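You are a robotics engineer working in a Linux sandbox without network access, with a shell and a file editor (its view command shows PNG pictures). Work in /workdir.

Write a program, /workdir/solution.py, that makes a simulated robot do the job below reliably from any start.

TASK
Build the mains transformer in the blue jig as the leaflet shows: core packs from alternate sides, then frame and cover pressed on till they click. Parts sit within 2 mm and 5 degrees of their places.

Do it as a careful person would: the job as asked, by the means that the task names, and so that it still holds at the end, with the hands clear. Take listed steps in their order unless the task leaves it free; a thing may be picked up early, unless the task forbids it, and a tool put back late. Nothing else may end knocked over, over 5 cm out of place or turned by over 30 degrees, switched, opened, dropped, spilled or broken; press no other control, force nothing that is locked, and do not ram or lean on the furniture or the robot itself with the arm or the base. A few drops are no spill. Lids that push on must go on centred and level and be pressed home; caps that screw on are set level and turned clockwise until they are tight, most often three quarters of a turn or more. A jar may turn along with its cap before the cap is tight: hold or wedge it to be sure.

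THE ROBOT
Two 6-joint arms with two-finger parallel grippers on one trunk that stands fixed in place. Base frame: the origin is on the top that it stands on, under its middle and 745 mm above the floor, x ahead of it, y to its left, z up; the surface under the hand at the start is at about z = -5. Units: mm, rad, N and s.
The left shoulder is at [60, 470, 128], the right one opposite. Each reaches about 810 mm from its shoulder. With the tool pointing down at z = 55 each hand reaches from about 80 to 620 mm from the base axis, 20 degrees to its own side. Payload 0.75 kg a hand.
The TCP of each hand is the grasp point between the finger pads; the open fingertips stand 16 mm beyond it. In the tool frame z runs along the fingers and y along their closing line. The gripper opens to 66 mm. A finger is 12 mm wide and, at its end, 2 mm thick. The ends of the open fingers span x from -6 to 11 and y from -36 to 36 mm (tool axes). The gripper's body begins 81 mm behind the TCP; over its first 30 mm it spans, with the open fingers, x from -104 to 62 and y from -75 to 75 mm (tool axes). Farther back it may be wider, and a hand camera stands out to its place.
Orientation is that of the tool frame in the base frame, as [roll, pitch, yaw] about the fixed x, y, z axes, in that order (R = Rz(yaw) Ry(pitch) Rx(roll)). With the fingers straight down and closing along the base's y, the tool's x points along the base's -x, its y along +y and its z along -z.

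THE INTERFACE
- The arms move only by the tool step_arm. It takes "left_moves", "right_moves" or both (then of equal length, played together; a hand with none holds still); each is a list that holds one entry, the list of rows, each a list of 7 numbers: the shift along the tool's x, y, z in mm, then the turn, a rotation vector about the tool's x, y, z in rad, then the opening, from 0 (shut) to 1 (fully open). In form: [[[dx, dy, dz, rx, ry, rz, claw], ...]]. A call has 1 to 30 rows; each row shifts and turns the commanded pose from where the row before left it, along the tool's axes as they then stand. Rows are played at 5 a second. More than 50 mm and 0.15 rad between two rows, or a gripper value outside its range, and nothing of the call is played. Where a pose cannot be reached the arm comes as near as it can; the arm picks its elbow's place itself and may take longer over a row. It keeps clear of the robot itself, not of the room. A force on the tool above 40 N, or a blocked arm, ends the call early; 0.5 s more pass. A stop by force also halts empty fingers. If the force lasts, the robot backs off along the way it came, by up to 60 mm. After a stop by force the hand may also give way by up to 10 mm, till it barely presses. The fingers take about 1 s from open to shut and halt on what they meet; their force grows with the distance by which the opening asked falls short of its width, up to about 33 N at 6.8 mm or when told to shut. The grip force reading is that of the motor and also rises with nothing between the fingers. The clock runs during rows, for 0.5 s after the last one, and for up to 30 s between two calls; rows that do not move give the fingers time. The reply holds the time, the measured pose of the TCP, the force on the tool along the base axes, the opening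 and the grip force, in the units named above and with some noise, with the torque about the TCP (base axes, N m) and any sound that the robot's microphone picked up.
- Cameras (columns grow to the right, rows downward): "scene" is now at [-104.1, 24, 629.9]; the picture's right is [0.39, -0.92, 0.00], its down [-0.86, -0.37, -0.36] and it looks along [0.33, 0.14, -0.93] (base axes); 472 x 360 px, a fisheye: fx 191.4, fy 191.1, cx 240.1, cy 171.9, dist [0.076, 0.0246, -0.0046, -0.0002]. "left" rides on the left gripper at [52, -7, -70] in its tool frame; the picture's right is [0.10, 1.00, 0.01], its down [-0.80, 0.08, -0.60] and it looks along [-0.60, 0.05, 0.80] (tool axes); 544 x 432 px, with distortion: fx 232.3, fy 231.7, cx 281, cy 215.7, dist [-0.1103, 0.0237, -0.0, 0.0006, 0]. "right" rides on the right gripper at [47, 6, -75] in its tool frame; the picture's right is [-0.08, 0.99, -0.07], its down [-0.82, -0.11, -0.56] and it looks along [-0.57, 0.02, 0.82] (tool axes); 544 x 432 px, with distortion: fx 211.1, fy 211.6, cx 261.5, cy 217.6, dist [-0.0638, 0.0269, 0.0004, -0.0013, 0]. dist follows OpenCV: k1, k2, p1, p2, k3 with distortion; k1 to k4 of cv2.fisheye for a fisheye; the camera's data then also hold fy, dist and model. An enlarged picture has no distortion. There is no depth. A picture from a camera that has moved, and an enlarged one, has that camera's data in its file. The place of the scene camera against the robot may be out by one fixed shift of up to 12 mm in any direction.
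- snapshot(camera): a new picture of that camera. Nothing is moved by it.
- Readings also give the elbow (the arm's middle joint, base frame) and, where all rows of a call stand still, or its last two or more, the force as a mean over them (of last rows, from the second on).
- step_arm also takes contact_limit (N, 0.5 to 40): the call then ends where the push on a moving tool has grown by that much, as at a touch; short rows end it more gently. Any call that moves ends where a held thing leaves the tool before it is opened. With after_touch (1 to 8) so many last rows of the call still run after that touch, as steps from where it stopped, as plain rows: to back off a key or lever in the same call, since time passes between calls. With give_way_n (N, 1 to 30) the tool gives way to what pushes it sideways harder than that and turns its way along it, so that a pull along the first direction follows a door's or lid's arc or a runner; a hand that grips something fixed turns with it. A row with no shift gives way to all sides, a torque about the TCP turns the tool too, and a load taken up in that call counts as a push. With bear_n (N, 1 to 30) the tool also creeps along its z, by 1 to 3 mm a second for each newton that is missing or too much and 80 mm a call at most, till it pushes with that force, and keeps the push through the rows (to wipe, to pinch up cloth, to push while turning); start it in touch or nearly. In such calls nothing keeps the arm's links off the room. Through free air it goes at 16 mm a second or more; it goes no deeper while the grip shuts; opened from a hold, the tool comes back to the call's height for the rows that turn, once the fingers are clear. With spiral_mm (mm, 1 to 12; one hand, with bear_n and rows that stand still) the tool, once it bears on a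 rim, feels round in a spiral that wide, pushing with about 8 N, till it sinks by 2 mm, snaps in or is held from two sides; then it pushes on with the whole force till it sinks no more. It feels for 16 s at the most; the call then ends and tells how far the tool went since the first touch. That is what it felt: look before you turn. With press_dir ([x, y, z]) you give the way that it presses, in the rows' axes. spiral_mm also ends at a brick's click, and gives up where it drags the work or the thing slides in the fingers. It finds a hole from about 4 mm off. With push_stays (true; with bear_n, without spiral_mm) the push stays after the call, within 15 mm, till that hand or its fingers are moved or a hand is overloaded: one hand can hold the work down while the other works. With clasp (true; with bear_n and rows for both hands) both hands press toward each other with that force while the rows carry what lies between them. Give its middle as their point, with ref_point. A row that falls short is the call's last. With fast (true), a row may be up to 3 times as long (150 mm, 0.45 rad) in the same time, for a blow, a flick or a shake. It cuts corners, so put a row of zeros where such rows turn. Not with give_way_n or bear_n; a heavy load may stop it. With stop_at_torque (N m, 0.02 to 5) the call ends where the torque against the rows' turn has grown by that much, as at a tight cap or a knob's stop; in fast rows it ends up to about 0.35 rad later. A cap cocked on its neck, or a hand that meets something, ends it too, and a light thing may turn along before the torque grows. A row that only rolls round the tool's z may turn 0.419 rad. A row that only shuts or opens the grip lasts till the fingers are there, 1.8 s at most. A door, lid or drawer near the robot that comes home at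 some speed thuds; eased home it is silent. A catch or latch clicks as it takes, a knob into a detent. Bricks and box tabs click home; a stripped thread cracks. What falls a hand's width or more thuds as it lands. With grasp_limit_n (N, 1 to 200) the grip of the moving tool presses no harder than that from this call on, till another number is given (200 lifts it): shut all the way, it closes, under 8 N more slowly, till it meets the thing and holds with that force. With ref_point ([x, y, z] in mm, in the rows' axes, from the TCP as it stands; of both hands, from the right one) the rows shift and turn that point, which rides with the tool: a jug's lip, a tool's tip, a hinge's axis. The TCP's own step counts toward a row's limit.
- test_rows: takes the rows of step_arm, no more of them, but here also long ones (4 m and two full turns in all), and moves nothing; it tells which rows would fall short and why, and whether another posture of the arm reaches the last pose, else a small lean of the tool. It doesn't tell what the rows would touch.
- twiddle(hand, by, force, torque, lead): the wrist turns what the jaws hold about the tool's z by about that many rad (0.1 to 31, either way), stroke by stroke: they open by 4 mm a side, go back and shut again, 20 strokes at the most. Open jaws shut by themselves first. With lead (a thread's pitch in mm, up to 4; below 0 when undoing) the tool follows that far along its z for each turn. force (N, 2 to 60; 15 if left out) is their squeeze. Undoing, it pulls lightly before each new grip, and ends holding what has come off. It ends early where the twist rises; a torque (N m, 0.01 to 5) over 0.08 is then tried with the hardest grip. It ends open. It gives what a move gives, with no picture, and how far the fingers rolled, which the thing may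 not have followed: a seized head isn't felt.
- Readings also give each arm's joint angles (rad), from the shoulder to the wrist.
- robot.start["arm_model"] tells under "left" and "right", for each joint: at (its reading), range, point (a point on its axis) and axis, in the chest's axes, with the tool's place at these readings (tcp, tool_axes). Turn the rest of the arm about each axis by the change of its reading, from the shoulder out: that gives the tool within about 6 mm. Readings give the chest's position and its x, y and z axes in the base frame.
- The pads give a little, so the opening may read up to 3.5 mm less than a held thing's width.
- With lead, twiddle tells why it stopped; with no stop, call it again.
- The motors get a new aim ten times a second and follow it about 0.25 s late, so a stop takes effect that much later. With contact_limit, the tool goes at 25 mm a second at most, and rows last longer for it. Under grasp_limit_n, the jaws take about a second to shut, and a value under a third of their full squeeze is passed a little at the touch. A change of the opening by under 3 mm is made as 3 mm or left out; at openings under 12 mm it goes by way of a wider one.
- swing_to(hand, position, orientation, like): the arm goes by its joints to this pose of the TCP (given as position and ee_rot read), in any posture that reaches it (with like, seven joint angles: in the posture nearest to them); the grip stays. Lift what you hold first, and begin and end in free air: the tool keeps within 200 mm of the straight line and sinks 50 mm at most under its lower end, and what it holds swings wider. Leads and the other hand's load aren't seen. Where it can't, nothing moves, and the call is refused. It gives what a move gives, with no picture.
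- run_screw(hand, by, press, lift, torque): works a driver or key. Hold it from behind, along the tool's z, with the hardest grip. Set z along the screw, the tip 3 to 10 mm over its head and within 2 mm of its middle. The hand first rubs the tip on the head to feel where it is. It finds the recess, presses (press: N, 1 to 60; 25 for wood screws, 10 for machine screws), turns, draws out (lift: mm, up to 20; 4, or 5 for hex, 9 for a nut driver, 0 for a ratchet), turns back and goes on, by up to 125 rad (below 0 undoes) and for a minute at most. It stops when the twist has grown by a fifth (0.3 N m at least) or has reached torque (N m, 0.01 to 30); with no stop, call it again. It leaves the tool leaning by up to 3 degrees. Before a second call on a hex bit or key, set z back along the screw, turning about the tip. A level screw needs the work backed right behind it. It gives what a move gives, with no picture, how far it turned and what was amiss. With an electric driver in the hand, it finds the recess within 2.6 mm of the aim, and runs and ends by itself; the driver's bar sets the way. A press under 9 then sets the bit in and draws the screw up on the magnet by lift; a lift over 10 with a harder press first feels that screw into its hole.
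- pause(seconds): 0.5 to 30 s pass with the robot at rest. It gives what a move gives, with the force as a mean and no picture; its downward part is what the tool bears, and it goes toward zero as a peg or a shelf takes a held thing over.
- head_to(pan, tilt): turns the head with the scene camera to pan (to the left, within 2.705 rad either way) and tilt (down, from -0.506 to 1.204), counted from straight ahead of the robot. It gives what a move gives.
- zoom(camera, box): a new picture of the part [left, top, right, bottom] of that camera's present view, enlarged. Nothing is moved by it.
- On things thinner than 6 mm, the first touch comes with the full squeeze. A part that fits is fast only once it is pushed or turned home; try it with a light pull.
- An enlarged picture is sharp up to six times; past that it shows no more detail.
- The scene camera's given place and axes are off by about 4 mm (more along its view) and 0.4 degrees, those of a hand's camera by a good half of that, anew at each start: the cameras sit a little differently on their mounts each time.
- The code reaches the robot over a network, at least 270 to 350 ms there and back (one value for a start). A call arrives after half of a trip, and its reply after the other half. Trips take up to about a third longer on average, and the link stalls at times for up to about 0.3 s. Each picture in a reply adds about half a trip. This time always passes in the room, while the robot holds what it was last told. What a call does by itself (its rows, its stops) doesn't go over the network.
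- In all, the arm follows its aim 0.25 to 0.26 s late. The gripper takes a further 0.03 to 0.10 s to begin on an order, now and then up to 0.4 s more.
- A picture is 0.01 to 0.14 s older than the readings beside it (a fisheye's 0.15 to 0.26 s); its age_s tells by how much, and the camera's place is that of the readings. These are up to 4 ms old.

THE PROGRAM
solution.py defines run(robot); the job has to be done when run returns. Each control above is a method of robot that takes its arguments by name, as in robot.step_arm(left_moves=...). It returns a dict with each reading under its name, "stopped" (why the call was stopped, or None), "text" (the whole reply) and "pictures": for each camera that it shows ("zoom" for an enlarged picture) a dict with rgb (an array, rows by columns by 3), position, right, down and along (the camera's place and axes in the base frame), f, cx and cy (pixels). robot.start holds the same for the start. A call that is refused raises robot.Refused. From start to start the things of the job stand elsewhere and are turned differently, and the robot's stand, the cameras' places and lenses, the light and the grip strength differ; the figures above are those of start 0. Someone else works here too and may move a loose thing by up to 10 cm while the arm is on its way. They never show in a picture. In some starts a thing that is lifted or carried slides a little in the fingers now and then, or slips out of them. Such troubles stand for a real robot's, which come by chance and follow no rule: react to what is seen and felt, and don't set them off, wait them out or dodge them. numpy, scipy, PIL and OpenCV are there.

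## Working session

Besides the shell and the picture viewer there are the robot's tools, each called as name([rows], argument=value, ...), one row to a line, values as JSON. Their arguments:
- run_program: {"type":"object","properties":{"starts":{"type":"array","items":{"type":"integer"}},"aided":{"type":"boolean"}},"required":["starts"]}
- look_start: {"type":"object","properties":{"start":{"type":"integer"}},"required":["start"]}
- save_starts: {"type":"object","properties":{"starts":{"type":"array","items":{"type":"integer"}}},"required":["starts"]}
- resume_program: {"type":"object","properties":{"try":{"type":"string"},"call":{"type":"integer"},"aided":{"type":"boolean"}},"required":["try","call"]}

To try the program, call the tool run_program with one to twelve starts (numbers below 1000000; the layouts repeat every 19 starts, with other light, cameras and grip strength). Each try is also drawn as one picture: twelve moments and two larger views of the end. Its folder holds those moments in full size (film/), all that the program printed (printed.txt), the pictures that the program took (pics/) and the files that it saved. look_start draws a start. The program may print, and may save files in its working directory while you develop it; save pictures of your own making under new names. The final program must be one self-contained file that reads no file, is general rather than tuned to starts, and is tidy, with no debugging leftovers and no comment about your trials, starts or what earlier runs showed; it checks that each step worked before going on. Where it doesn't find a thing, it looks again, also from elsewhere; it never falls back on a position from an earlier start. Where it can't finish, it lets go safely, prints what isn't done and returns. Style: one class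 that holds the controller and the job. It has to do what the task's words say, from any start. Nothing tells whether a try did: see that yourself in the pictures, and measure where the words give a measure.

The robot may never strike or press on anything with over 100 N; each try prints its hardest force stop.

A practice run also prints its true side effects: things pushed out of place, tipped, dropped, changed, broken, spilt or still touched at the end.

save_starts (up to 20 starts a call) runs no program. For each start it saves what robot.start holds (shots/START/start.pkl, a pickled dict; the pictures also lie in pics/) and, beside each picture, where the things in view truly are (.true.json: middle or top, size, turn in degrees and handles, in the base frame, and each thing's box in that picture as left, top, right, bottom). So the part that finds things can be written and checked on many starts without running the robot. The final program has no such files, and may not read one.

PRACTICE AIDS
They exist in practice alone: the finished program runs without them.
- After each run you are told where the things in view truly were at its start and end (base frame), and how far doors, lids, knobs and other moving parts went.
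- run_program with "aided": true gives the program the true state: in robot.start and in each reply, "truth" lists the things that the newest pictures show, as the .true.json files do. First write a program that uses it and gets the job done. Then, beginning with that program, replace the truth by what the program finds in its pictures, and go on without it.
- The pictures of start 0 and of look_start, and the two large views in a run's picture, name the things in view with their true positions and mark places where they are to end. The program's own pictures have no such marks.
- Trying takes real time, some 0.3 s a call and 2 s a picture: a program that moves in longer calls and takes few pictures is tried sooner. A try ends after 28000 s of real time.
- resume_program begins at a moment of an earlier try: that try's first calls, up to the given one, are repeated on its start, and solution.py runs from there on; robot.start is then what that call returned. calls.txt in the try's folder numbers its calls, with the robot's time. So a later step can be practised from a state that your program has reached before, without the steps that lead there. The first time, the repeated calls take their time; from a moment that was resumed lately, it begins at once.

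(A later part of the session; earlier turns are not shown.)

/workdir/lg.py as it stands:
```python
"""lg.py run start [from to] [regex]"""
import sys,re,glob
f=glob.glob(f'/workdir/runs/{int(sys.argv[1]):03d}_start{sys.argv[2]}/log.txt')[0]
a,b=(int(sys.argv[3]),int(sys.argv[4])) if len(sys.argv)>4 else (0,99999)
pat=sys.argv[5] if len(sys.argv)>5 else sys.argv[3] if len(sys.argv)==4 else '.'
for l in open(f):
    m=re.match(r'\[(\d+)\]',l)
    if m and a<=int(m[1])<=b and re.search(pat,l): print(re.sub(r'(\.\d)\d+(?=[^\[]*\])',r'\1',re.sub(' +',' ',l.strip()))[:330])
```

```bash
cd /workdir; for s in 21 28 34 37; do echo == $s; python lg.py 33 $s 'TXT.*(reach|block)| plan ' | grep -B1 TXT | sed 's/TXT step_arm//; s/hand out of reach, approached as far as the arm can//; s/the arm would meet the robot.s body/BODY/g' | grep -v '^--' | cut -c1-150 | head -24; done
```

```text
== 21
[78] plan 0.382 left [ 28.2 337.4 -0.6] [-0. 1. -0.] 9 None
[84]  ["left : row 8 (row 8: BODY; short by 3.0 mm and 0.0 rad)"]
[87] plan 0.635 left [ 18.5 337.4 -0.4] [-0. 0.9 -0.2 ] 7 None
[96]  ["left : row 3 (row 3: BODY; short by 3.0 mm and 0.0 rad)"]
[99] plan 0.690 left [ 18.5 337.1 -0.0] [-0. 0.9 0.2 ] 5 None
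[110]  ["left : row 1 (row 1: BODY; short by 4.0 mm and 0.0 rad)"]
[113] plan 0.833 left [ 18.3 337.5 -0.4] [-1. 0. -0.] 4 None
[130]  ["left : row 1 (row 1: BODY; short by 3.0 mm and 0.0 rad)"]
[133] plan 1.195 left [ 18.8 337.1 -0.6] [-0. 0.9 -0.3] 2 None
[150]  ["left : row 1 (row 1: BODY; short by 3.0 mm and 0.0 rad)"]
[152]  ["left : row 1 (row 1: BODY; short by 3.0 mm and 0.0 rad)", "stopped in row 1 (left hand): the arm was blocked (arm near the robot's body); the
[154]  ["left : row 1 (row 1: BODY; short by 4.0 mm and 0.0 rad)"]
[156]  ["left : row 1 (row 1: BODY; short by 4.0 mm and 0.0 rad)"]
[158]  ["left : row 1 (row 1: BODY; short by 5.0 mm and 0.0 rad)"]
[160]  ["left : row 1 (row 1: BODY; short by 5.0 mm and 0.0 rad)"]
[162]  ["left : row 1 (row 1: BODY; short by 5.0 mm and 0.0 rad)"]
[164]  ["left : row 1 (row 1: BODY; short by 5.0 mm and 0.0 rad)"]
[166]  ["left : row 1 (row 1: BODY; short by 5.0 mm and 0.0 rad)"]
[168]  ["left : row 1 (row 1: BODY; short by 5.0 mm and 0.0 rad)"]
[170]  ["left : row 1 (row 1: BODY; short by 5.0 mm and 0.0 rad)"]
[172]  ["left : row 1 (row 1: BODY; short by 5.0 mm and 0.0 rad)"]
[174]  ["left : row 1 (row 1: BODY; short by 5.0 mm and 0.0 rad)"]
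== 28
[564] plan 1.752 right [ 52.3 -342.6 12.0] [-0.9 0. 0.2 ] 3 None
[572]  ["right : row 3 (row 3: BODY; short by 5.0 mm and 0.0 rad)"]
[575] plan 1.273 right [ 53.2 -341.6 12.7] [-0.9 0. 0.3] 2 None
[581]  ["right : row 6 (row 6: BODY; short by 5.0 mm and 0.0 rad)"]
[584] plan 4.110 right [ 52.7 -341.8 12.8] [-0.9 0. 0.3 ] 16 [ 215. -245. -0.4]
[590]  ["right : row 7 (row 7: BODY; short by 5.0 mm and 0.0 rad)"]
[593] plan 4.923 right [ 52.7 -341.7 13.4] [-0.8 0. 0.4] 15 [ 215. -245. -0.4]
[599]  ["right : row 9 (row 9: BODY; short by 4.0 mm and 0.0 rad)"]
[605] plan 5.221 right [ 52.6 -342.2 12.8] [0. 0.9 0.3 ] 15 [ 215. -245. -0.4]
[607]  ["right : row 11 (row 11: BODY; short by 2.0 mm and 0.0 rad)"]
[610] plan 5.221 right [ 52.6 -342.2 12.8] [0. 0.9 0.3 ] 15 [ 215. -245. -0.4]
[612]  ["right : row 3 (row 3: BODY; short by 12.0 mm and 0.0 rad)"]
[615] plan 5.221 right [ 52.6 -342.2 12.8] [0. 0.9 0.3 ] 15 [ 215. -245. -0.4]
[617]  ["right : row 3 (row 3: BODY; short by 13.0 mm and 0.0 rad)"]
[620] plan 5.221 right [ 52.6 -342.2 12.8] [0. 0.9 0.3 ] 15 [ 215. -245. -0.4]
[622]  ["right : row 3 (row 3: BODY; short by 12.0 mm and 0.0 rad)"]
[625] plan 5.221 right [ 52.6 -342.2 12.8] [0. 0.9 0.3 ] 15 [ 215. -245. -0.4]
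[627]  ["right : row 3 (row 3: BODY; short by 12.0 mm and 0.0 rad)"]
[630] plan 5.221 right [ 52.6 -342.2 12.8] [0. 0.9 0.3 ] 15 [ 215. -245. -0.4]
[632]  ["right : row 3 (row 3: BODY; short by 12.0 mm and 0.0 rad)"]
[635] plan 5.221 right [ 52.6 -342.2 12.8] [0. 0.9 0.3 ] 15 [ 215. -245. -0.4]
[637]  ["right : row 3 (row 3: BODY; short by 12.0 mm and 0.0 rad)"]
[640] plan 5.221 right [ 52.6 -342.2 12.8] [0. 0.9 0.3 ] 15 [ 215. -245. -0.4]
[642]  ["right : row 3 (row 3: BODY; short by 11.0 mm and 0.0 rad)"]
== 34
[321] plan 3.101 left [102.2 322.1 9.4 ] [-0.9 0. 0.3] 28 None
[328]  ["left : row 6 (row 6: BODY; short by 4.0 mm and 0.0 rad)"]
[331] plan 3.619 left [181.8 351.1 9.4 ] [ 1. -0. -0.] 26 None
[337]  ["left : row 10 (row 10: BODY; short by 3.0 mm and 0.0 rad)"]
[340] plan 3.879 left [102.6 320.4 8.4] [ 1. -0. -0.] 23 None
[346]  ["left : row 8 (row 8: BODY; short by 4.0 mm and 0.0 rad)"]
[349] plan 3.814 left [102.4 320.9 9.2] [-0.9 0. 0.3] 22 None
[355]  ["left : row 5 (row 5: BODY; short by 5.0 mm and 0.0 rad)"]
[358] plan 3.975 left [102.3 320.3 8.6] [ 0.9 -0. -0.2 ] 21 None
[364]  ["left : row 8 (row 8: BODY; short by 4.0 mm and 0.0 rad)"]
[367] plan 3.805 left [102.3 320.7 9.6] [ 0.9 -0. -0.3] 19 None
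[373]  ["left : row 5 (row 5: BODY; short by 3.0 mm and 0.0 rad)"]
[376] plan 4.094 left [180.7 350.9 9.2] [-0.9 0. 0.3] 33 None
[382]  ["left : row 3 (row 3: BODY; short by 6.0 mm and 0.0 rad)"]
[385] plan 4.143 left [102.3 320.5 9.6] [ 1. -0. -0.] 32 None
[391]  ["left : row 7 (row 7: BODY; short by 5.0 mm and 0.0 rad)"]
[398] plan 4.168 left [181.1 350.1 9.2] [ 0.9 -0. -0.2 ] 31 None
[404]  ["left : row 6 (row 6: BODY; short by 3.0 mm and 0.0 rad)"]
[533] plan 2.043 left [102.4 320.8 9.4] [-0.9 0. 0.2 ] 18 None
[541]  ["left : row 7 (row 7: BODY; short by 4.0 mm and 0.0 rad)"]
[544] plan 1.782 left [102.3 320.2 8.3] [-1. 0. -0.] 16 None
[550]  ["left : row 8 (row 8: BODY; short by 5.0 mm and 0.0 rad)"]
[553] plan 2.287 left [102.2 320.5 9.0] [-1. 0. -0.] 15 None
[559]  ["left : row 9 (row 9: BODY; short by 4.0 mm and 0.0 rad)"]
== 37
[641] plan 0.871 left [ 71.4 309.5 -3.4 ] [-0. -1. -0.] 4 None
[644]  ["left : row 3 (row 3: BODY; short by 4.0 mm and 0.0 rad)"]
[647] plan 0.871 left [ 71.4 309.5 -3.4 ] [-0. -1. -0.] 4 None
[649]  ["left : row 2 (row 2: BODY; short by 4.0 mm and 0.0 rad)"]
[652] plan 0.871 left [ 71.4 309.5 -3.4 ] [-0. -1. -0.] 4 None
[654]  ["left : row 2 (row 2: BODY; short by 4.0 mm and 0.0 rad)"]
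[657] plan 0.871 left [ 71.4 309.5 -3.4 ] [-0. -1. -0.] 4 None
[659]  ["left : row 2 (row 2: BODY; short by 6.0 mm and 0.0 rad)"]
[662] plan 0.871 left [ 71.4 309.5 -3.4 ] [-0. -1. -0.] 4 None
[664]  ["left : row 2 (row 2: BODY; short by 4.0 mm and 0.0 rad)"]
[667] plan 0.871 left [ 71.4 309.5 -3.4 ] [-0. -1. -0.] 4 None
[669]  ["left : row 2 (row 2: BODY; short by 8.0 mm and 0.0 rad)"]
[672] plan 0.871 left [ 71.4 309.5 -3.4 ] [-0. -1. -0.] 4 None
[674]  ["left : row 3 (row 3: BODY; short by 4.0 mm and 0.0 rad)"]
```

```bash
cd /workdir && ls && wc -l src/* && cat src/a_geom.py src/b_shapes.py
```

```text
dev
ed.py
exp.py
lg.py
make.py
mont.py
old
pics
resume.txt
runs
shots
show.py
solution.py
src
start0
  101 src/a_geom.py
  296 src/b_shapes.py
  204 src/c_vision.py
   72 src/d_arm.py
  168 src/e_search.py
  304 src/f_motion.py
  353 src/g_look.py
  573 src/h_job.py
 2071 total
"""Builds an EI mains transformer in its jig with two soft-jointed arms.

The scene camera finds the things.  The hand cameras then measure, by fitting
solid models to edges, where a part lies, how it sits in the fingers and where
the jig is; every fine move closes the loop on these measurements.
Lengths are in mm, angles in rad, and poses are 4 x 4 matrices.
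"""
import contextlib
import itertools
from collections import namedtuple
from types import SimpleNamespace

import cv2
import numpy as np
from scipy.spatial import ConvexHull
from scipy.spatial.transform import Rotation

HANDS = ("left", "right")
DEG = np.pi / 180

Shape = namedtuple("Shape", "name solids low high points tangents bulges patches hue halo")
Body = namedtuple("Body", "shape pose scale", defaults=[1.0])
View = namedtuple("View", "picture pose f size tone maps")
Fit = namedtuple("Fit", "body support information")
Plan = namedtuple("Plan", "cost arm index part grip berth", defaults=[None])


# ---------------------------------------------------------------- geometry

def frame(rot=None, at=None):
    pose = np.eye(4)
    if rot is not None:
        pose[:3, :3] = rot
    if at is not None:
        pose[:3, 3] = at
    return pose


def shift(x=0.0, y=0.0, z=0.0):
    return frame(at=(x, y, z))


def turn(x=0.0, y=0.0, z=0.0):
    """The pose that turns by a rotation vector."""
    return frame(cv2.Rodrigues(np.array([x, y, z], float))[0])


def inv(pose):
    return frame(pose[:3, :3].T, -pose[:3, :3].T @ pose[:3, 3])


def rotvec(pose):
    return Rotation.from_matrix(pose[:3, :3]).as_rotvec()


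def apply(pose, points):
    return np.asarray(points, float) @ pose[:3, :3].T + pose[:3, 3]


def gap(a, b):
    """Shift and rotation vector that lead from pose a to b, in the outer axes."""
    return np.r_[b[:3, 3] - a[:3, 3], rotvec(b[:3, :3] @ a[:3, :3].T)]


def nudged(pose, step):
    """The pose after a shift and a turn about its own origin, in the outer axes."""
    return frame(turn(*step[3:6])[:3, :3] @ pose[:3, :3], pose[:3, 3] + step[:3])


def yaw_of(pose):
    return np.arctan2(pose[1, 0] - pose[0, 1], pose[0, 0] + pose[1, 1])


def tilt_of(pose, axis=(0, 0, 1)):
    """How far an axis of the pose leans from the vertical."""
    return np.arccos(np.clip(pose[2, :3] @ axis, -1, 1))


def lean_of(tool):
    return tilt_of(tool, (0, 0, -1))


def flat(x, y, z, yaw):
    return shift(x, y, z) @ turn(z=yaw)


def norm(vector):
    return float(np.linalg.norm(vector))


def norms(vectors):
    return np.linalg.norm(vectors, axis=-1)


def between(a, b, share):
    return nudged(a, gap(a, b) * share)


def cheapest(plans):
    """The plans that can be carried out, the best first."""
    return sorted((plan for plan in plans if plan.cost < np.inf), key=lambda plan: plan.cost)
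# ------------------------------------------------------------------ shapes

def make_shape(name, solids, lines=None, spacing=1.5, patches=None, hue="grey", halo=0.4):
    """A shape: convex solids that block the view, and sample points along its edges.

    A line is given by its two ends; a rounded edge by the ends of its axis and
    the vector from there to its crest.  Patches are points that have its hue.
    """
    samples = []
    for line in lines or [solids[0][:2]]:
        a, b, bulge = np.array([*line, (0, 0, 0)][:3], float)
        count = max(1, int(round(norm(b - a) / spacing)) - 1)
        samples += [(a + (b - a) * (k + 1) / (count + 1), (b - a) / norm(b - a), bulge)
                    for k in range(count)]
    planes = [np.unique(ConvexHull(s).equations.round(6), axis=0) for s in solids]
    every = np.concatenate(solids)
    return Shape(name, planes, every.min(0), every.max(0), *np.swapaxes(samples, 0, 1),
                 patches, hue, halo)


def block(xs, ys, zs):
    return np.array(list(itertools.product(xs, ys, zs)), float)


def both(half):
    return (-half, half)


def loop(points):
    return list(zip(points, points[1:] + points[:1]))


def ring(x, y, z):
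    """The outline of a level rectangle with these half sides."""
    return loop([(-x, -y, z), (x, -y, z), (x, y, z), (-x, y, z)])


def posts(x, y, low, high):
    return [((a, b, low), (a, b, high)) for a in both(x) for b in both(y)]


def cage(x, y, low, high):
    return ring(x, y, low) + ring(x, y, high) + posts(x, y, low, high)


def pillow(x, y, low, high, radius):
    """The solid and the edges of a box with rounded edges."""
    centre = np.array([0, 0, (low + high) / 2])
    lines = [(a, b, radius * np.sign((np.add(a, b) / 2 - centre).round(6)) / np.sqrt(2))
             for a, b in cage(x - radius, y - radius, low + radius, high - radius)]
    cut = 0.3 * radius
    return block(both(x - cut), both(y - cut), (low + cut, high - cut)), lines


def disc(x, y, z, radius):
    return np.array([apply(flat(x, y, z, k * 30 * DEG), (radius, 0, 0)) for k in range(12)])


def jig_shape():
    """Origin: the middle of the pocket, level with the deck; x runs along the deck."""
    x, y, pocket_x, pocket_y = 75, 22.9, 13.75, 18.05
    plate, lines = pillow(94.9, 44.85, -DECK, 8 - DECK, 2)
    solids = [plate, block(both(x), both(y), (-DECK, -POCKET))]
    solids += [block((s * pocket_x, s * x), both(y), (-POCKET - 1, 0)) for s in both(1)]
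    solids += [block(both(x), (s * pocket_y, s * y), (-POCKET - 1, 0)) for s in both(1)]
    lines += cage(x, y, 8 - DECK, 0) + cage(pocket_x, pocket_y, -POCKET, 0)
    for bolt in block(both(85), both(35), [10 - DECK]):
        lines += loop([bolt + apply(turn(z=k * 60 * DEG), (0, 4.2, 0)) for k in range(6)])
    return make_shape("jig", solids, lines, 2.0)


def coil_shape():
    """Origin: the middle of its foot; the tunnel runs along x."""
    x, y, top, flange, winding = 13.1, 17.35, 49.85, 1.5, 16.7
    wide, floor, roof = 9.6, 7.35, 41.8
    terminals, lines = pillow(11.6, 13, 48.8, 53.1, 0.8)
    solids = [terminals]
    for xs in ((-x, flange - x), (x - flange, x)):
        solids += [block(xs, (s * wide, s * y), (0, top)) for s in both(1)]
        solids += [block(xs, both(y), zs) for zs in ((0, floor), (roof, top))]
    solids += [block(both(x), (s * wide, s * (winding - 0.2)), (floor, roof)) for s in both(1)]
    solids += [block(both(x), both(13), zs) for zs in ((2, floor), (roof, top - 2))]
    for end in both(x):
        lines += loop([(end, -y, 0), (end, y, 0), (end, y, top), (end, -y, top)])
        lines += loop([(end, -wide, floor), (end, wide, floor),
                       (end, wide, roof), (end, -wide, roof)])
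    lines += posts(x - flange, y, 0, top) + posts(8.15, winding, 7, 42)
    lines += [(tip, tip * (1 - flange / x, 1, 1)) for tip in block(both(x), both(y), (0, top))] * 2
    lines += [((-10, 11 * s, 6), (10, 11 * s, 6), (0, 4 * s, -4)) for s in both(1)]
    tape = np.r_[block((-5, 0, 5), both(winding), (15, 25, 35, 42)),
                 block((-5, 0, 5), both(15), [48])]
    return make_shape("coil", solids, lines, patches=tape, hue="yellow")


def e_shape():
    """Origin: the middle of its underside; the legs point along x."""
    solids = [block((-18, -9), both(27), (0, LAYER))]
    solids += [block(both(18), ys, (0, LAYER)) for ys in ((-27, -18), (-9, 9), (18, 27))]
    plan = [(-18, -27), (18, -27), (18, -18), (-9, -18), (-9, -9), (18, -9)]
    plan += [(a, -b) for a, b in plan[::-1]]
    lines = [line for z in (0, LAYER) for line in loop([(a, b, z) for a, b in plan])]
    lines += [((a, b, 0), (a, b, LAYER)) for a, b in plan]
    face = np.r_[block((-13.5, -4, 5, 14), (-22.5, -4, 4, 22.5), (0, LAYER)),
                 block([-13.5], both(13.5), (0, LAYER))]
    return make_shape("E pack", solids, lines, patches=face)


def i_shape():
    """Origin: the middle of its underside; it runs along y."""
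    return make_shape("I pack", [block(both(4.5), both(27), (0, LAYER))], cage(4.5, 27, 0, LAYER),
                 patches=block(both(1.5), np.linspace(-23, 23, 9), [LAYER]))


def frame_shape():
    """Origin: the middle of its foot; the two legs stand on either side along x."""
    x, y, top, wall, window_x, window_y, toe, knee = 25, 27, 35.3, 1.5, 14, 18.3, 26.3, 4
    solids, lines = [], ring(x, y, top) + ring(window_x, window_y, top)
    for s in both(1):
        leg = (s * (x - wall), s * x)
        solids += [block(leg, both(y), (knee, top)),
                   np.r_[block(leg, both(y), [knee]), block([s * toe], both(y), [0])],
                   block((s * window_x, s * x), both(y), (top - wall, top)),
                   block(both(x), (s * window_y, s * y), (top - wall, top))]
        lines += [((s * toe, -y, 0), (s * toe, y, 0)),
                  ((wall - x, s * y, top - wall), (x - wall, s * y, top - wall))]
    lines += posts(x, y, knee, top) + posts(x - wall, y, knee, top - wall)
    face = np.r_[block(both(19.5), (-22, -8, 8, 22), [top]), block(both(6), both(22.5), [top])]
    return make_shape("frame", solids, lines, patches=face)


def cover_shape():
    """Origin: the middle of its rim."""
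    solid, lines = pillow(14.65, 16.65, 0, 15.1, 1.25)
    return make_shape("cover", [solid], lines, 1.0, hue="orange",
                 patches=block((-11, 0, 11), (-13, 0, 13), (0, 15.1)))


def rest_shape(name, y):
    """Two wooden bars, joined by a flat one, on which packs lie."""
    solids, lines = [], []
    for x, size in ((-43.6, (7.2, y, 0, REST)), (43.6, (7.2, y, 0, REST)), (0, (38, 8, 0, 5))):
        solids.append(block(both(size[0]), both(size[1]), size[2:]) + (x, 0, 0))
        lines += list(np.add(cage(*size), (x, 0, 0)))
    return make_shape(name, solids, lines, 3.0, hue="wood", halo=0.0, patches=np.r_[
        block(both(43.6), np.linspace(5 - y, y - 5, 7), [REST]), block((-20, 0, 20), [0], [5])])


def finger_section(opening, side, up):
    """The corners of a finger, some way up from its end: two inner ones, two outer ones."""
    inner, outer = opening / 2 - 0.06 + 0.096 * up, opening / 2 + 1.4 + 0.405 * up
    front, back, z = 8.6 + 0.213 * up, -1.48 - 0.351 * up, TIP[2] - up
    return [(back, side * inner, z), (front, side * inner, z),
            (front, side * outer, z), (back, side * outer, z)]


def finger_backs(opening, ups=(0, 7, 15, 28, 42, 56)):
    """Points on the outer faces of both fingers, in the tool frame."""
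    ends = np.array([finger_section(opening, side, up)[2:] for side in both(1) for up in ups])
    return np.r_[ends[:, 0], ends[:, 1], ends.mean(1)]


def fingers_shape(opening):
    """Both fingers in the tool frame."""
    solids, lines = [], []
    for side in both(1):
        end, root, base = (finger_section(opening, side, up) for up in (0, 30, 70))
        solids.append(np.array(end + base))
        lines += [end[0:2], end[1:3], (end[0], root[0]), (end[2], root[2])]
    return make_shape("fingers", solids, lines, 1.0, halo=0.8)


DECK, POCKET, LAYER, REST = 29.7, 8.3, 8.0, 13.5
TIP = np.array([3.55, 0, 15.7])
JIG, COIL, E_PACK, I_PACK = jig_shape(), coil_shape(), e_shape(), i_shape()
FRAME, COVER = frame_shape(), cover_shape()
RESTS = [rest_shape("long rest", 72.5), rest_shape("short rest", 47.5)]
BOARD = turn(x=60 * DEG)
LEAFLET = make_shape("leaflet", [np.r_[apply(BOARD, block(both(222), (-3, 320), [0])),
                                       block(both(222), [200], [0])]])
POLE = Body(make_shape("pole", [np.r_[disc(0, 0, -10, 55), disc(0, 0, 38, 52), disc(0, 0, 52, 40)],
                                np.r_[disc(0, 0, 40, 35), disc(0, 0, 100, 29)],
                                np.r_[disc(0, 0, 100, 22), disc(-160, 0, 600, 28)]]), frame())
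STAND = make_shape("arm stand", [block((-215, 125), both(115), (-140, -118)),
                                 np.r_[disc(0, 0, -128, 75), disc(0, 0, 60, 75)]])


def is_pack(shape):
    return shape.name.endswith("pack")


def is_rest(shape):
    return shape.name.endswith("rest")


def placed(body, pose):
    return body._replace(pose=pose)


def moved(body, by):
    return body._replace(pose=by @ body.pose)


def corners(body):
    return apply(body.pose, block(*zip(body.shape.low, body.shape.high)) * body.scale)


def middle(body):
    return apply(body.pose, (body.shape.low + body.shape.high) / 2 * body.scale)


def rocked(body, angles):
    """The body, turned about its middle by a rotation vector."""
    return moved(body, frame(at=middle(body)) @ turn(*angles) @ frame(at=-middle(body)))


def up_of(body):
    """The axis of the body, with its sign, that points most nearly upward."""
    row = body.pose[2, :3]
    return np.sign(row) * (np.abs(row) == np.abs(row).max())


def levelled(body):
    """The body, turned about its middle until it lies level on its nearest face."""
    axis = np.cross(body.pose[:3, :3] @ up_of(body), (0, 0, 1))
    return rocked(body, axis / np.sinc(np.arcsin(norm(axis)) / np.pi))


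def lookalike(body):
    """An I pack rolled onto its next face, or a coil with its ends swapped."""
    if body.shape is I_PACK:
        return rocked(body, np.pi / 2 * body.pose[:3, 1])
    return placed(body, body.pose @ shift(z=49.85 * body.scale) @ turn(x=np.pi))


def leans(body):
    return tilt_of(body.pose, up_of(body)) > 0.07


def set_on(body, spot):
    """The body, shifted until it lies on a spot."""
    return moved(body, frame(at=spot - np.r_[middle(body)[:2], corners(body)[:, 2].min()]))


def clearance(body, points):
    """How far each point lies outside the body, at least."""
    local = apply(inv(body.pose), points)
    return np.min([(local @ planes[:, :3].T + planes[:, 3] * body.scale).max(-1)
                   for planes in body.shape.solids], 0)


def overlap(a, b, margin=0.0):
    """Whether the outlines of two bodies on the table come within a margin of each other."""
    boxes = []
    for body in (a, b):
        centre, size, angle = cv2.minAreaRect(corners(body)[:, :2].astype(np.float32))
        boxes.append((centre, tuple(np.maximum(np.add(size, margin), 1)), angle))
    return cv2.rotatedRectangleIntersection(*boxes)[0] != cv2.INTERSECT_NONE


def collides(a, b):
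    """Whether two bodies cannot both be where they are."""
    points = np.r_[apply(a.pose, a.shape.points * a.scale), [middle(a)]]
    return (clearance(b, points).min() < -2.5
            or (a.shape is b.shape and norm(middle(a) - middle(b)) < 7))


def twins(a, b):
    """Whether two bodies are two rough sightings of the same thing."""
    return (a.shape is b.shape and norm((middle(a) - middle(b))[:2]) < 22
            and abs(a.pose[:3, 1] @ b.pose[:3, 1]) > 0.99)


def hides(body, eye, points, grow=-0.05):
    """Which points the body, grown by a margin, hides from the eye."""
    back = inv(body.pose)
    eye = apply(back, eye) / body.scale
    rays = apply(back, points) / body.scale - eye
    hidden = np.zeros(len(rays), bool)
    for planes in body.shape.solids:
        rate = planes[:, :3] @ rays.T
        rate[np.abs(rate) < 1e-9] = 1e-9
        when = (grow - planes[:, 3] - planes[:, :3] @ eye)[:, None] / rate
        hidden |= np.where(rate < 0, when, 0).max(0) < np.where(rate > 0, when, 1).min(0)
    return hidden


def edges(body, eye):
    """Points and tangents of the body's edges as seen from the eye, and which of them exist."""
    points = apply(body.pose, body.shape.points * body.scale)
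    tangents = body.shape.tangents @ body.pose[:3, :3].T
    bulges = body.shape.bulges @ body.pose[:3, :3].T * body.scale
    aside = np.cross(points - eye, tangents)
    aside /= norms(aside)[:, None] + 1e-9
    radius, lean = norms(bulges), (aside * bulges).sum(1)
    return (points + aside * (np.sign(lean) * radius)[:, None], tangents,
            np.abs(lean) >= 0.707 * radius)
```

```bash
cd /workdir && cat src/d_arm.py src/f_motion.py
```

```text
# --------------------------------------------------------------- kinematics

UPPER_ARM, FOREARM, HAND = np.array([59.55, 0, 300.0]), 300.0, 199.8
JOINT_LOW = np.array([-2.9, -1.7, 0.55, -2.9, 0.15, -2.9])
JOINT_HIGH = np.array([2.9, 1.1, 2.98, 2.9, 2.07, 2.9])
PARKED = np.array([0, -0.3, 1.6, 0, 1.84, 0])
STIFFNESS = np.array([60, 140, 170, 50, 80, 15]) * 1e3
SCATTER = np.array([1.7, 2.7, 3.5, 1.5, 2.5, 2.5]) * 1e-3
BREAKAWAY = np.array([1.5, 1, 1, 3.5, 2.5, 4]) * 1e-3
DOWN = turn(y=np.pi)

# Spheres (link, x, y, z, radius) that cover the arm; link 6 is the tool.
SPHERES = np.array(
    [(1, 0, 0, z, 48) for z in (100, 160, 220, 280)]
    + [(2, 0, 0, z, 45) for z in (0, 60, 120, 180, 240, 300)]
    + [(6, -88, 0, -118, 29), (6, -55, 0, -125, 20), (6, 52, 0, -78, 17), (6, 30, 0, -92, 17)]
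    + [(6, -5, 0, z, 38) for z in (-120, -160)]
    + [(6, 0, y, -95, 22) for y in (-53, -28, 0, 28, 53)]
    + [(6, x, y, -65, 14) for x in both(11) for y in both(46)])


def links(shoulder, q):
    """Poses of the six links, each at its joint, and of the tool."""
    steps = (flat(*shoulder, q[0]), turn(y=q[1]), frame(at=UPPER_ARM) @ turn(y=q[2]),
             turn(z=q[3]), shift(z=FOREARM) @ turn(y=q[4]), turn(z=q[5]), shift(z=HAND))
    return np.array(list(itertools.accumulate(steps, np.matmul)))


def forward(shoulder, q):
    return links(shoulder, q)[-1]


def jacobian(shoulder, q, point=None):
    """How a point that rides with the tool shifts and turns with each joint."""
    poses = links(shoulder, q)
    axes = poses[range(6), :3, (2, 1, 1, 2, 1, 2)]
    point = poses[6, :3, 3] if point is None else point
    return np.c_[np.cross(axes, point - poses[:6, :3, 3]), axes].T


def inverse(shoulder, tool):
    """Joint angles with the elbow up; the arm is stretched where it is too short."""
    x, y, z = tool[:3, 3] - HAND * tool[:3, 2] - shoulder
    upper, far = norm(UPPER_ARM), norm((x, y, z))
    cosine = np.clip((far ** 2 - upper ** 2 - FOREARM ** 2) / (2 * upper * FOREARM), -1, 1)
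    bend, kink = np.arccos(cosine), np.arctan2(UPPER_ARM[0], UPPER_ARM[2])
    lift = np.arctan2(FOREARM * np.sin(bend), upper + FOREARM * cosine)
    q = [np.arctan2(y, x), np.arctan2(np.hypot(x, y), z) - lift - kink, bend + kink]
    w = (turn(z=q[0]) @ turn(y=q[1] + q[2]))[:3, :3].T @ tool[:3, :3]
    return np.array(q + [np.arctan2(w[1, 2], w[0, 2]), np.arccos(np.clip(w[2, 2], -1, 1)),
                         np.arctan2(w[2, 1], -w[2, 0])])


def droop(q):
    """How far the arm's own weight pulls the joints off their command."""
    fore = FOREARM * np.sin(q[1] + q[2])
    whole = fore + UPPER_ARM @ (np.cos(q[1]), 0, np.sin(q[1]))
    return np.array([0, 0.062 * whole - 9, 0.024 * fore, 0, 0, 0]) * 1e-3


def drag(q):
    """How far friction holds the moving joints behind their command."""
    return np.array([5.5, 4.2, 4, 1.5, 2, 5]) * 1e-3 + 0.45 * droop(q)


def tips_at(spot, pitch):
    """The tool pose that has the fingers' ends on a spot, closing along its y."""
    return spot @ shift(z=3.5 * abs(np.sin(pitch))) @ DOWN @ turn(y=pitch) @ frame(at=-TIP)


def within_range(q):
    return bool(((q > JOINT_LOW) & (q < JOINT_HIGH)).all())
# -------------------------------------------------------------- controller

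# What the filter estimates.  For each arm: six joint offsets, four terms of sag, a fixed and
# a wandering error of the tool.  Then the things' scale, the jig and the part in view.
ARM_DOUBT = np.r_[[0.03] * 6, [0.006] * 4, [0.8] * 3, [0.005] * 3, [0.35] * 3, [0.002] * 3]
SCALE_SLOT, JIG_SLOTS, PART_SLOTS = 44, np.arange(45, 51), np.arange(51, 57)
FULL_OPENING = 66.0

# The leaflet's steps: each part and its place on the jig, whose x runs from left to right.
STEPS = [Body(COIL, shift(z=-POCKET)),
         *[Body(shape, turn(z=np.pi * (k + side)) @ shift(x, 0, k * LAYER))
           for k in range(4) for shape, side, x in ((E_PACK, 0, -4.5), (I_PACK, 1, -18))],
         Body(FRAME, frame()), Body(COVER, shift(z=41.5))]

# From where each part goes home, and how far from there it arrives, in its own frame.
ENTRY = {"coil": (0, 0, POCKET + 3), "E pack": (-30, 0, 2.5), "I pack": (-4.5, 0, 2.5),
         "frame": (0, 0, 35), "cover": (0, 0, 10)}
ARRIVAL = {"coil": (0, 0, 14), "E pack": (-10, 0, 14), "I pack": (-10, 0, 14),
           "frame": (0, 0, 30), "cover": (0, 0, 16)}

# How the fingers take each upright part: (yaw, cost) of the hand, and (x, z, cost) of their tips.
GRIPS = {"coil": ([(90, 0), (-90, 0), (0, 0.5), (180, 0.5)], [(0, 41, 0)]),
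         "E pack": ([(0, 0), (180, 2)], [(-1.5, 2, 0), (-10, 2, 0.5), (7, 2, 0.5)]),
         "I pack": ([(0, 0), (180, 2)], [(-2.5, 2, 0)]),
         "frame": ([(90, 0), (-90, 0)], [(0, 26, 0)]),
         "cover": ([(0, 0), (180, 0), (90, 0), (-90, 0)], [(0, 5, 0)])}
WIDTHS = {"coil": (26.2, 33.4), "E pack": (36, 54), "I pack": (9, 54), "frame": (52.6, 54),
          "cover": (29.3, 33.3)}
WEIGHTS = {"coil": 0.6, "E pack": 0.9, "I pack": 0.3, "frame": 0.5, "cover": 0.1}
PITCHES = (0, -0.2, 0.2, -0.38, 0.38)
CLICKING = ("frame", "cover")
HOVER, MOST_LEAN = 60, 1.05
TOLERANCE = (2, 2, 2, 5 * DEG, 5 * DEG, 5 * DEG)
TURN_SLACK = (0.015, 0.015, 0.012)


class TransformerBuilder:
    """Moves the arms, keeps track of the things, and does the leaflet's steps."""

    def __init__(self, robot):
        self.robot, self.reading = robot, dict(robot.start)
        self.arms = []
        for k, hand in enumerate(HANDS):
            self.arm = SimpleNamespace(
                hand=hand, claw=1.0, errors=np.zeros(22), slots=np.arange(22) + 22 * k,
                shoulder=np.add(robot.start["arm_model"][hand]["point"][1],
                                robot.start["chest position"]),
                lens=robot.start["pictures"][hand], mount_fix=frame(), calibrated=False,
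                bias=np.zeros(6), refused=[], adrift=True)
            self.arm.command = self.arm.looked_from = self.read()
            self.arm.mount = inv(self.read()) @ camera_pose(self.arm.lens)
            self.arms.append(self.arm)
        self.doubt = np.diag(np.r_[ARM_DOUBT, ARM_DOUBT, 0.015, [10, 10, 7, 0, 0, 0.02] * 2] ** 2)
        self.fixtures = [POLE] + [Body(STAND, frame(at=arm.shoulder)) for arm in self.arms]
        self.jig, self.scale = None, 1.0
        self.scene = self.scene_jig = self.view = None
        self.scene_fix, self.first_seen = frame(), {}
        self.loose, self.free_spots, self.phantoms, self.scouted = [], [], [], []
        self.built, self.checked = [], 0
        self.held = self.grip = self.way_out = self.lost = None
        self.chances = 0
        self.clicked = self.jammed = self.troubled = False

    # ---- where the tool is

    def read(self):
        """The tool's pose by the motors."""
        angles = self.reading[self.arm.hand + "_ee_rot"]
        return frame(Rotation.from_euler("xyz", angles).as_matrix(),
                     self.reading[self.arm.hand + "_position"])

    def opening(self):
        return self.reading[self.arm.hand + "_opening"]

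    def joints(self):
        return inverse(self.arm.shoulder, self.read())

    def sag(self, q):
        """The joints' errors for each of the ten terms that model them."""
        return np.c_[np.eye(6), np.diag(jacobian(self.arm.shoulder, q)[2] / 300)[:, 1:5]]

    def true_links(self, q):
        errors = self.arm.errors
        poses = links(self.arm.shoulder, q + self.sag(q) @ errors[:10])
        poses[6] = poses[6] @ nudged(frame(), errors[10:16] + errors[16:])
        return poses

    def tool(self):
        """The tool's true pose, as far as the cameras have shown it."""
        return self.true_links(self.joints())[6]

    def joints_for(self, tool):
        """What the joints read when the tool truly is at this pose."""
        errors = self.arm.errors
        q = inverse(self.arm.shoulder, tool @ inv(nudged(frame(), errors[10:16] + errors[16:])))
        return q - self.sag(q - errors[:6]) @ errors[:10]

    # ---- moving

    def note(self, reply):
        self.reading.update(reply)
        heard = reply["text"].partition("heard:")[2].partition("\n")[0]
        self.clicked |= "snap" in heard or "click" in heard
        return reply

    def rows(self, path):
        """The rows that lead the command through these joint angles, and where it ends."""
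        pose, rows = self.arm.command, []
        for q in path:
            goal = forward(self.arm.shoulder, q)
            way = gap(pose, goal)
            for left in range(int(max(norm(way[:3]) / 45, norm(way[3:]) / 0.14)) + 1, 0, -1):
                step = inv(pose) @ between(pose, goal, 1 / left)
                step = np.r_[step[:3, 3].round(1), (rotvec(step) / DEG).round(2) * DEG]
                rows.append([*step.tolist(), self.arm.claw])
                pose = pose @ nudged(frame(), step)
        return rows, pose

    def send(self, rows, **options):
        """Plays rows.  A stop or a row that falls short is a mishap."""
        for first in range(0, len(rows), 30):
            moves = {self.arm.hand + "_moves": [rows[first:first + 30]]}
            reply = self.note(self.robot.step_arm(**moves, **options))
            if reply["stopped"] or "out of reach" in reply["text"]:
                self.arm.command, self.arm.adrift = self.read(), True
                raise RuntimeError(reply["stopped"] or "a pose was out of reach")

    def play(self, path, force=(0, 0, 0)):
        """Leads the joints along a path while the fingertips push with a force (N)."""
        q = path[-1]
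        rates = jacobian(self.arm.shoulder, q, apply(forward(self.arm.shoulder, q), TIP))[:3]
        weight = WEIGHTS[self.held.shape.name] * self.scale ** 3 if self.held else 0
        lean = self.arm.bias + np.add(force, (0, 0, weight)) @ rates / STIFFNESS
        rows, self.arm.command = self.rows([q + lean - droop(q) for q in path])
        self.send(rows)

    def reset_command(self):
        """Rows shift the commanded pose, which is only known for sure after a swing."""
        hand = self.arm.hand
        self.note(self.robot.swing_to(
            hand=hand, position=self.reading[hand + "_position"],
            orientation=self.reading[hand + "_ee_rot"], like=self.reading[hand + "_joint angles"]))
        self.arm.command, self.arm.bias, self.arm.adrift = self.read(), np.zeros(6), False

    def steady(self):
        """Lets the arm come to rest, so that the readings hold for the next picture."""
        self.note(self.robot.pause(seconds=0.5))

    def set_claw(self, opening):
        self.arm.claw = float(np.clip(opening / FULL_OPENING, 0, 1))
        self.send([[0.0] * 6 + [self.arm.claw]] * 2)

    def glide(self, goal, pace=3.0, force=(0, 0, 0)):
        """Moves the tool straight; each joint's command leads by what its friction takes."""
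        start = self.tool()
        way = gap(start, goal)
        count = int(max(norm(way[:3]), 150 * norm(way[3:])) / pace) + 3
        shares = 1 - np.linspace(1, 0, count + 1) ** 1.4
        path = np.array([self.joints_for(between(start, goal, share)) for share in shares])
        pull = np.clip(np.diff(path, axis=0) / np.diff(shares)[:, None] / 0.002, -1, 1)
        self.play([path[0] + 0.7 * drag(path[0]) * pull[0], *(path[1:] + drag(path[-1]) * pull)], force)
        DBG.move(self, 'glide', path[-1], path[0], force)  # dbg

    def business_end(self):
        """The point that has to be placed, in the tool's frame."""
        return self.held.pose[:3, 3] if self.held else TIP

    def miss(self, goal):
        """The shift and the turn that would bring the business end to where the goal has it."""
        end = frame(at=self.business_end())
        return gap(self.tool() @ end, goal @ end)

    def trim(self, goal, aside, height, force=None):
        """Mends a small miss with the few joints that serve best; the others stay stuck.

        A dying shake takes those joints through their friction.  With a force, the
        tool bears on something; without, what is left of the miss tunes the commands.
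        """
        q, slack = self.joints(), np.array([aside, aside, height, *TURN_SLACK])
        rates = jacobian(self.arm.shoulder, q, apply(self.read(), self.business_end()))
        rates, miss = rates / slack[:, None], self.miss(goal) / slack

        def step_of(free):
            return np.linalg.lstsq(rates * free, miss, rcond=None)[0]

        def expected(free):
            return norm(np.c_[rates @ step_of(free) - miss, 0.4 * rates * SCATTER * free])

        choices = np.array(list(itertools.product((0, 1), repeat=6)))[1:]
        free = min(choices if force is None else choices[choices[:, 1] == 1], key=expected)
        target, shake = q + step_of(free), (drag(q) + BREAKAWAY) * free
        self.play([target + shake * (1.3 - 0.13 * k) * (-1) ** k for k in range(8)] + [target],
                  (0, 0, 0) if force is None else force)
        DBG.move(self, 'trim', target, q, force)  # dbg
        if force is None:
            self.arm.bias += 0.3 * free * np.clip(target - self.joints(), -0.01, 0.01)

    def settle(self, goal, aside, height, force=None, tries=8):
        """Trims until the business end is within a slack (mm) of where the goal has it."""
        if norm(self.miss(goal)[:3]) > 4 and force is None:
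            self.glide(goal)
        for _ in range(tries):
            miss = np.abs(self.miss(goal))
            if norm(miss[:2]) < aside and (miss[2:] < (height, *TURN_SLACK)).all():
                break
            self.trim(goal, aside, height, force)
        DBG.say('settle', _, self.miss(goal) * DBG.U, force)  # dbg

    def rise(self, by):
        self.glide(shift(z=by) @ self.tool(), 5.0)

    # ---- finding a way

    def table(self):
        return self.jig.pose[2, 3] - DECK * self.scale if self.jig else 0.0

    def assembly(self):
        return [Body(b.shape, self.jig.pose @ b.pose, self.scale) for b in self.built]

    def things(self):
        return [self.jig, *self.assembly(), *self.loose] if self.jig else []

    def room(self, path, working=False):
        """The room that the arm has at each of these joint angles.

        The fingertips of a working hand don't count.  The robot keeps its arm off the
        pole by the readings, so these count there, too.
        """
        ends = finger_backs(58, (15, 28, 42, 56)) if working else finger_backs(self.opening())
        if self.held and not working:
            box = np.linspace(self.held.shape.low, self.held.shape.high, 4) * self.scale
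            ends = np.r_[ends, apply(self.held.pose, block(*box.T))]
        spheres = np.r_[SPHERES, np.c_[np.full(len(ends), 6), ends, np.zeros(len(ends))]]
        poses = np.array([(self.true_links(q), links(self.arm.shoulder, q)) for q in path])
        on = poses[:, :, spheres[:, 0].astype(int)].swapaxes(0, 1)
        true, read = np.einsum("kpsij,sj->kpsi", on[..., :3, :3], spheres[:, 1:4]) + on[..., :3, 3]
        least = np.minimum(true[..., 2] - self.table(), clearance(POLE, read))
        for body in self.fixtures:
            own = (spheres[:, 0] == 1) * (body.shape is STAND)
            least = np.minimum(least, clearance(body, true) + 1000 * own)
        for body in self.things():
            least = np.minimum(least, clearance(body, true) + 1000 * working * (spheres[:, 4] == 0))
        return (least - spheres[:, 4]).min(1)

    def room_at(self, tool):
        """The room that the arm has for work at a tool pose; none if it can't be there."""
        q = self.joints_for(tool)
        if within_range(q) and all(np.abs(q - bad).max() > 0.05 for bad in self.arm.refused):
            return self.room([q], working=True)[0]
        return 0.0

    def route(self, goal):
        """Joint angles at the corners of a free way to the goal, as low and short as may be."""
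        start = self.joints()
        ends, rooms = [self.true_links(q)[6] for q in (start, goal)], self.room([start, goal])

        def via(pose, height, radius):
            out = pose[:2, 3] - self.arm.shoulder[:2]
            place = self.arm.shoulder[:2] + out * min(1, radius / norm(out))
            return self.joints_for(frame(pose[:3, :3], (*place, max(height, pose[2, 3]))))

        def free(path):
            places = np.array([self.true_links(q)[6, :3, 3] for q in path])
            needed = [min(room, 0.7 * room) - 1.5 + 0.08 * norms(places - end[:3, 3])
                      for room, end in zip(rooms, ends)]
            return (self.room(path) > np.minimum(np.minimum(*needed), 15)).all()

        low, top = sorted(pose[2, 3] for pose in ends)
        detours = itertools.product((low, top, top + 30, top + 70, top + 130, 330, 380),
                                    (900, 480, 400, 320, 240, 170))
        for height, radius in sorted(detours, key=lambda d: d[0] - 0.3 * min(d[1], 550)):
            for lift in (height, min(height, top + 30), low):
                way = [start, via(ends[0], lift, 900), via(ends[0], height, radius),
                       via(ends[1], height, radius), via(ends[1], lift, 900), goal]
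                if (all(within_range(q) or norm(q - start) < 1e-3 for q in way)
                        and free(self.along(way, 15))):
                    return way
        self.arm.refused.append(goal)
        raise RuntimeError("there is no free way for the arm")

    def along(self, way, stride):
        """Joint angles along a way, about a stride (mm) apart."""
        path = []
        for a, b in zip(way, way[1:]):
            speed = np.max([np.abs(jacobian(self.arm.shoulder, q) @ (b - a)) for q in (a, b)], 0)
            count = int(np.ceil(max(norm(speed[:3]), 200 * norm(speed[3:])) / stride - 0.02))
            path += [a + (b - a) * (k + 1) / count for k in range(count)]
        return path or [way[-1]]

    def travel(self, goal):
        """Goes through free air to a tool pose, or to joint angles."""
        goal = self.joints_for(goal) if goal.ndim == 2 else goal
        self.play(self.along(self.route(goal), 20 if self.held else 27) + [goal])

    def use(self, arm):
        """Makes this arm the working one; the other gets out of its way."""
        if arm is not self.arm:
            self.park()
            self.arm = arm

    def park(self):
        if np.abs(self.joints() - PARKED).max() > 0.1:
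            self.travel(PARKED)
```

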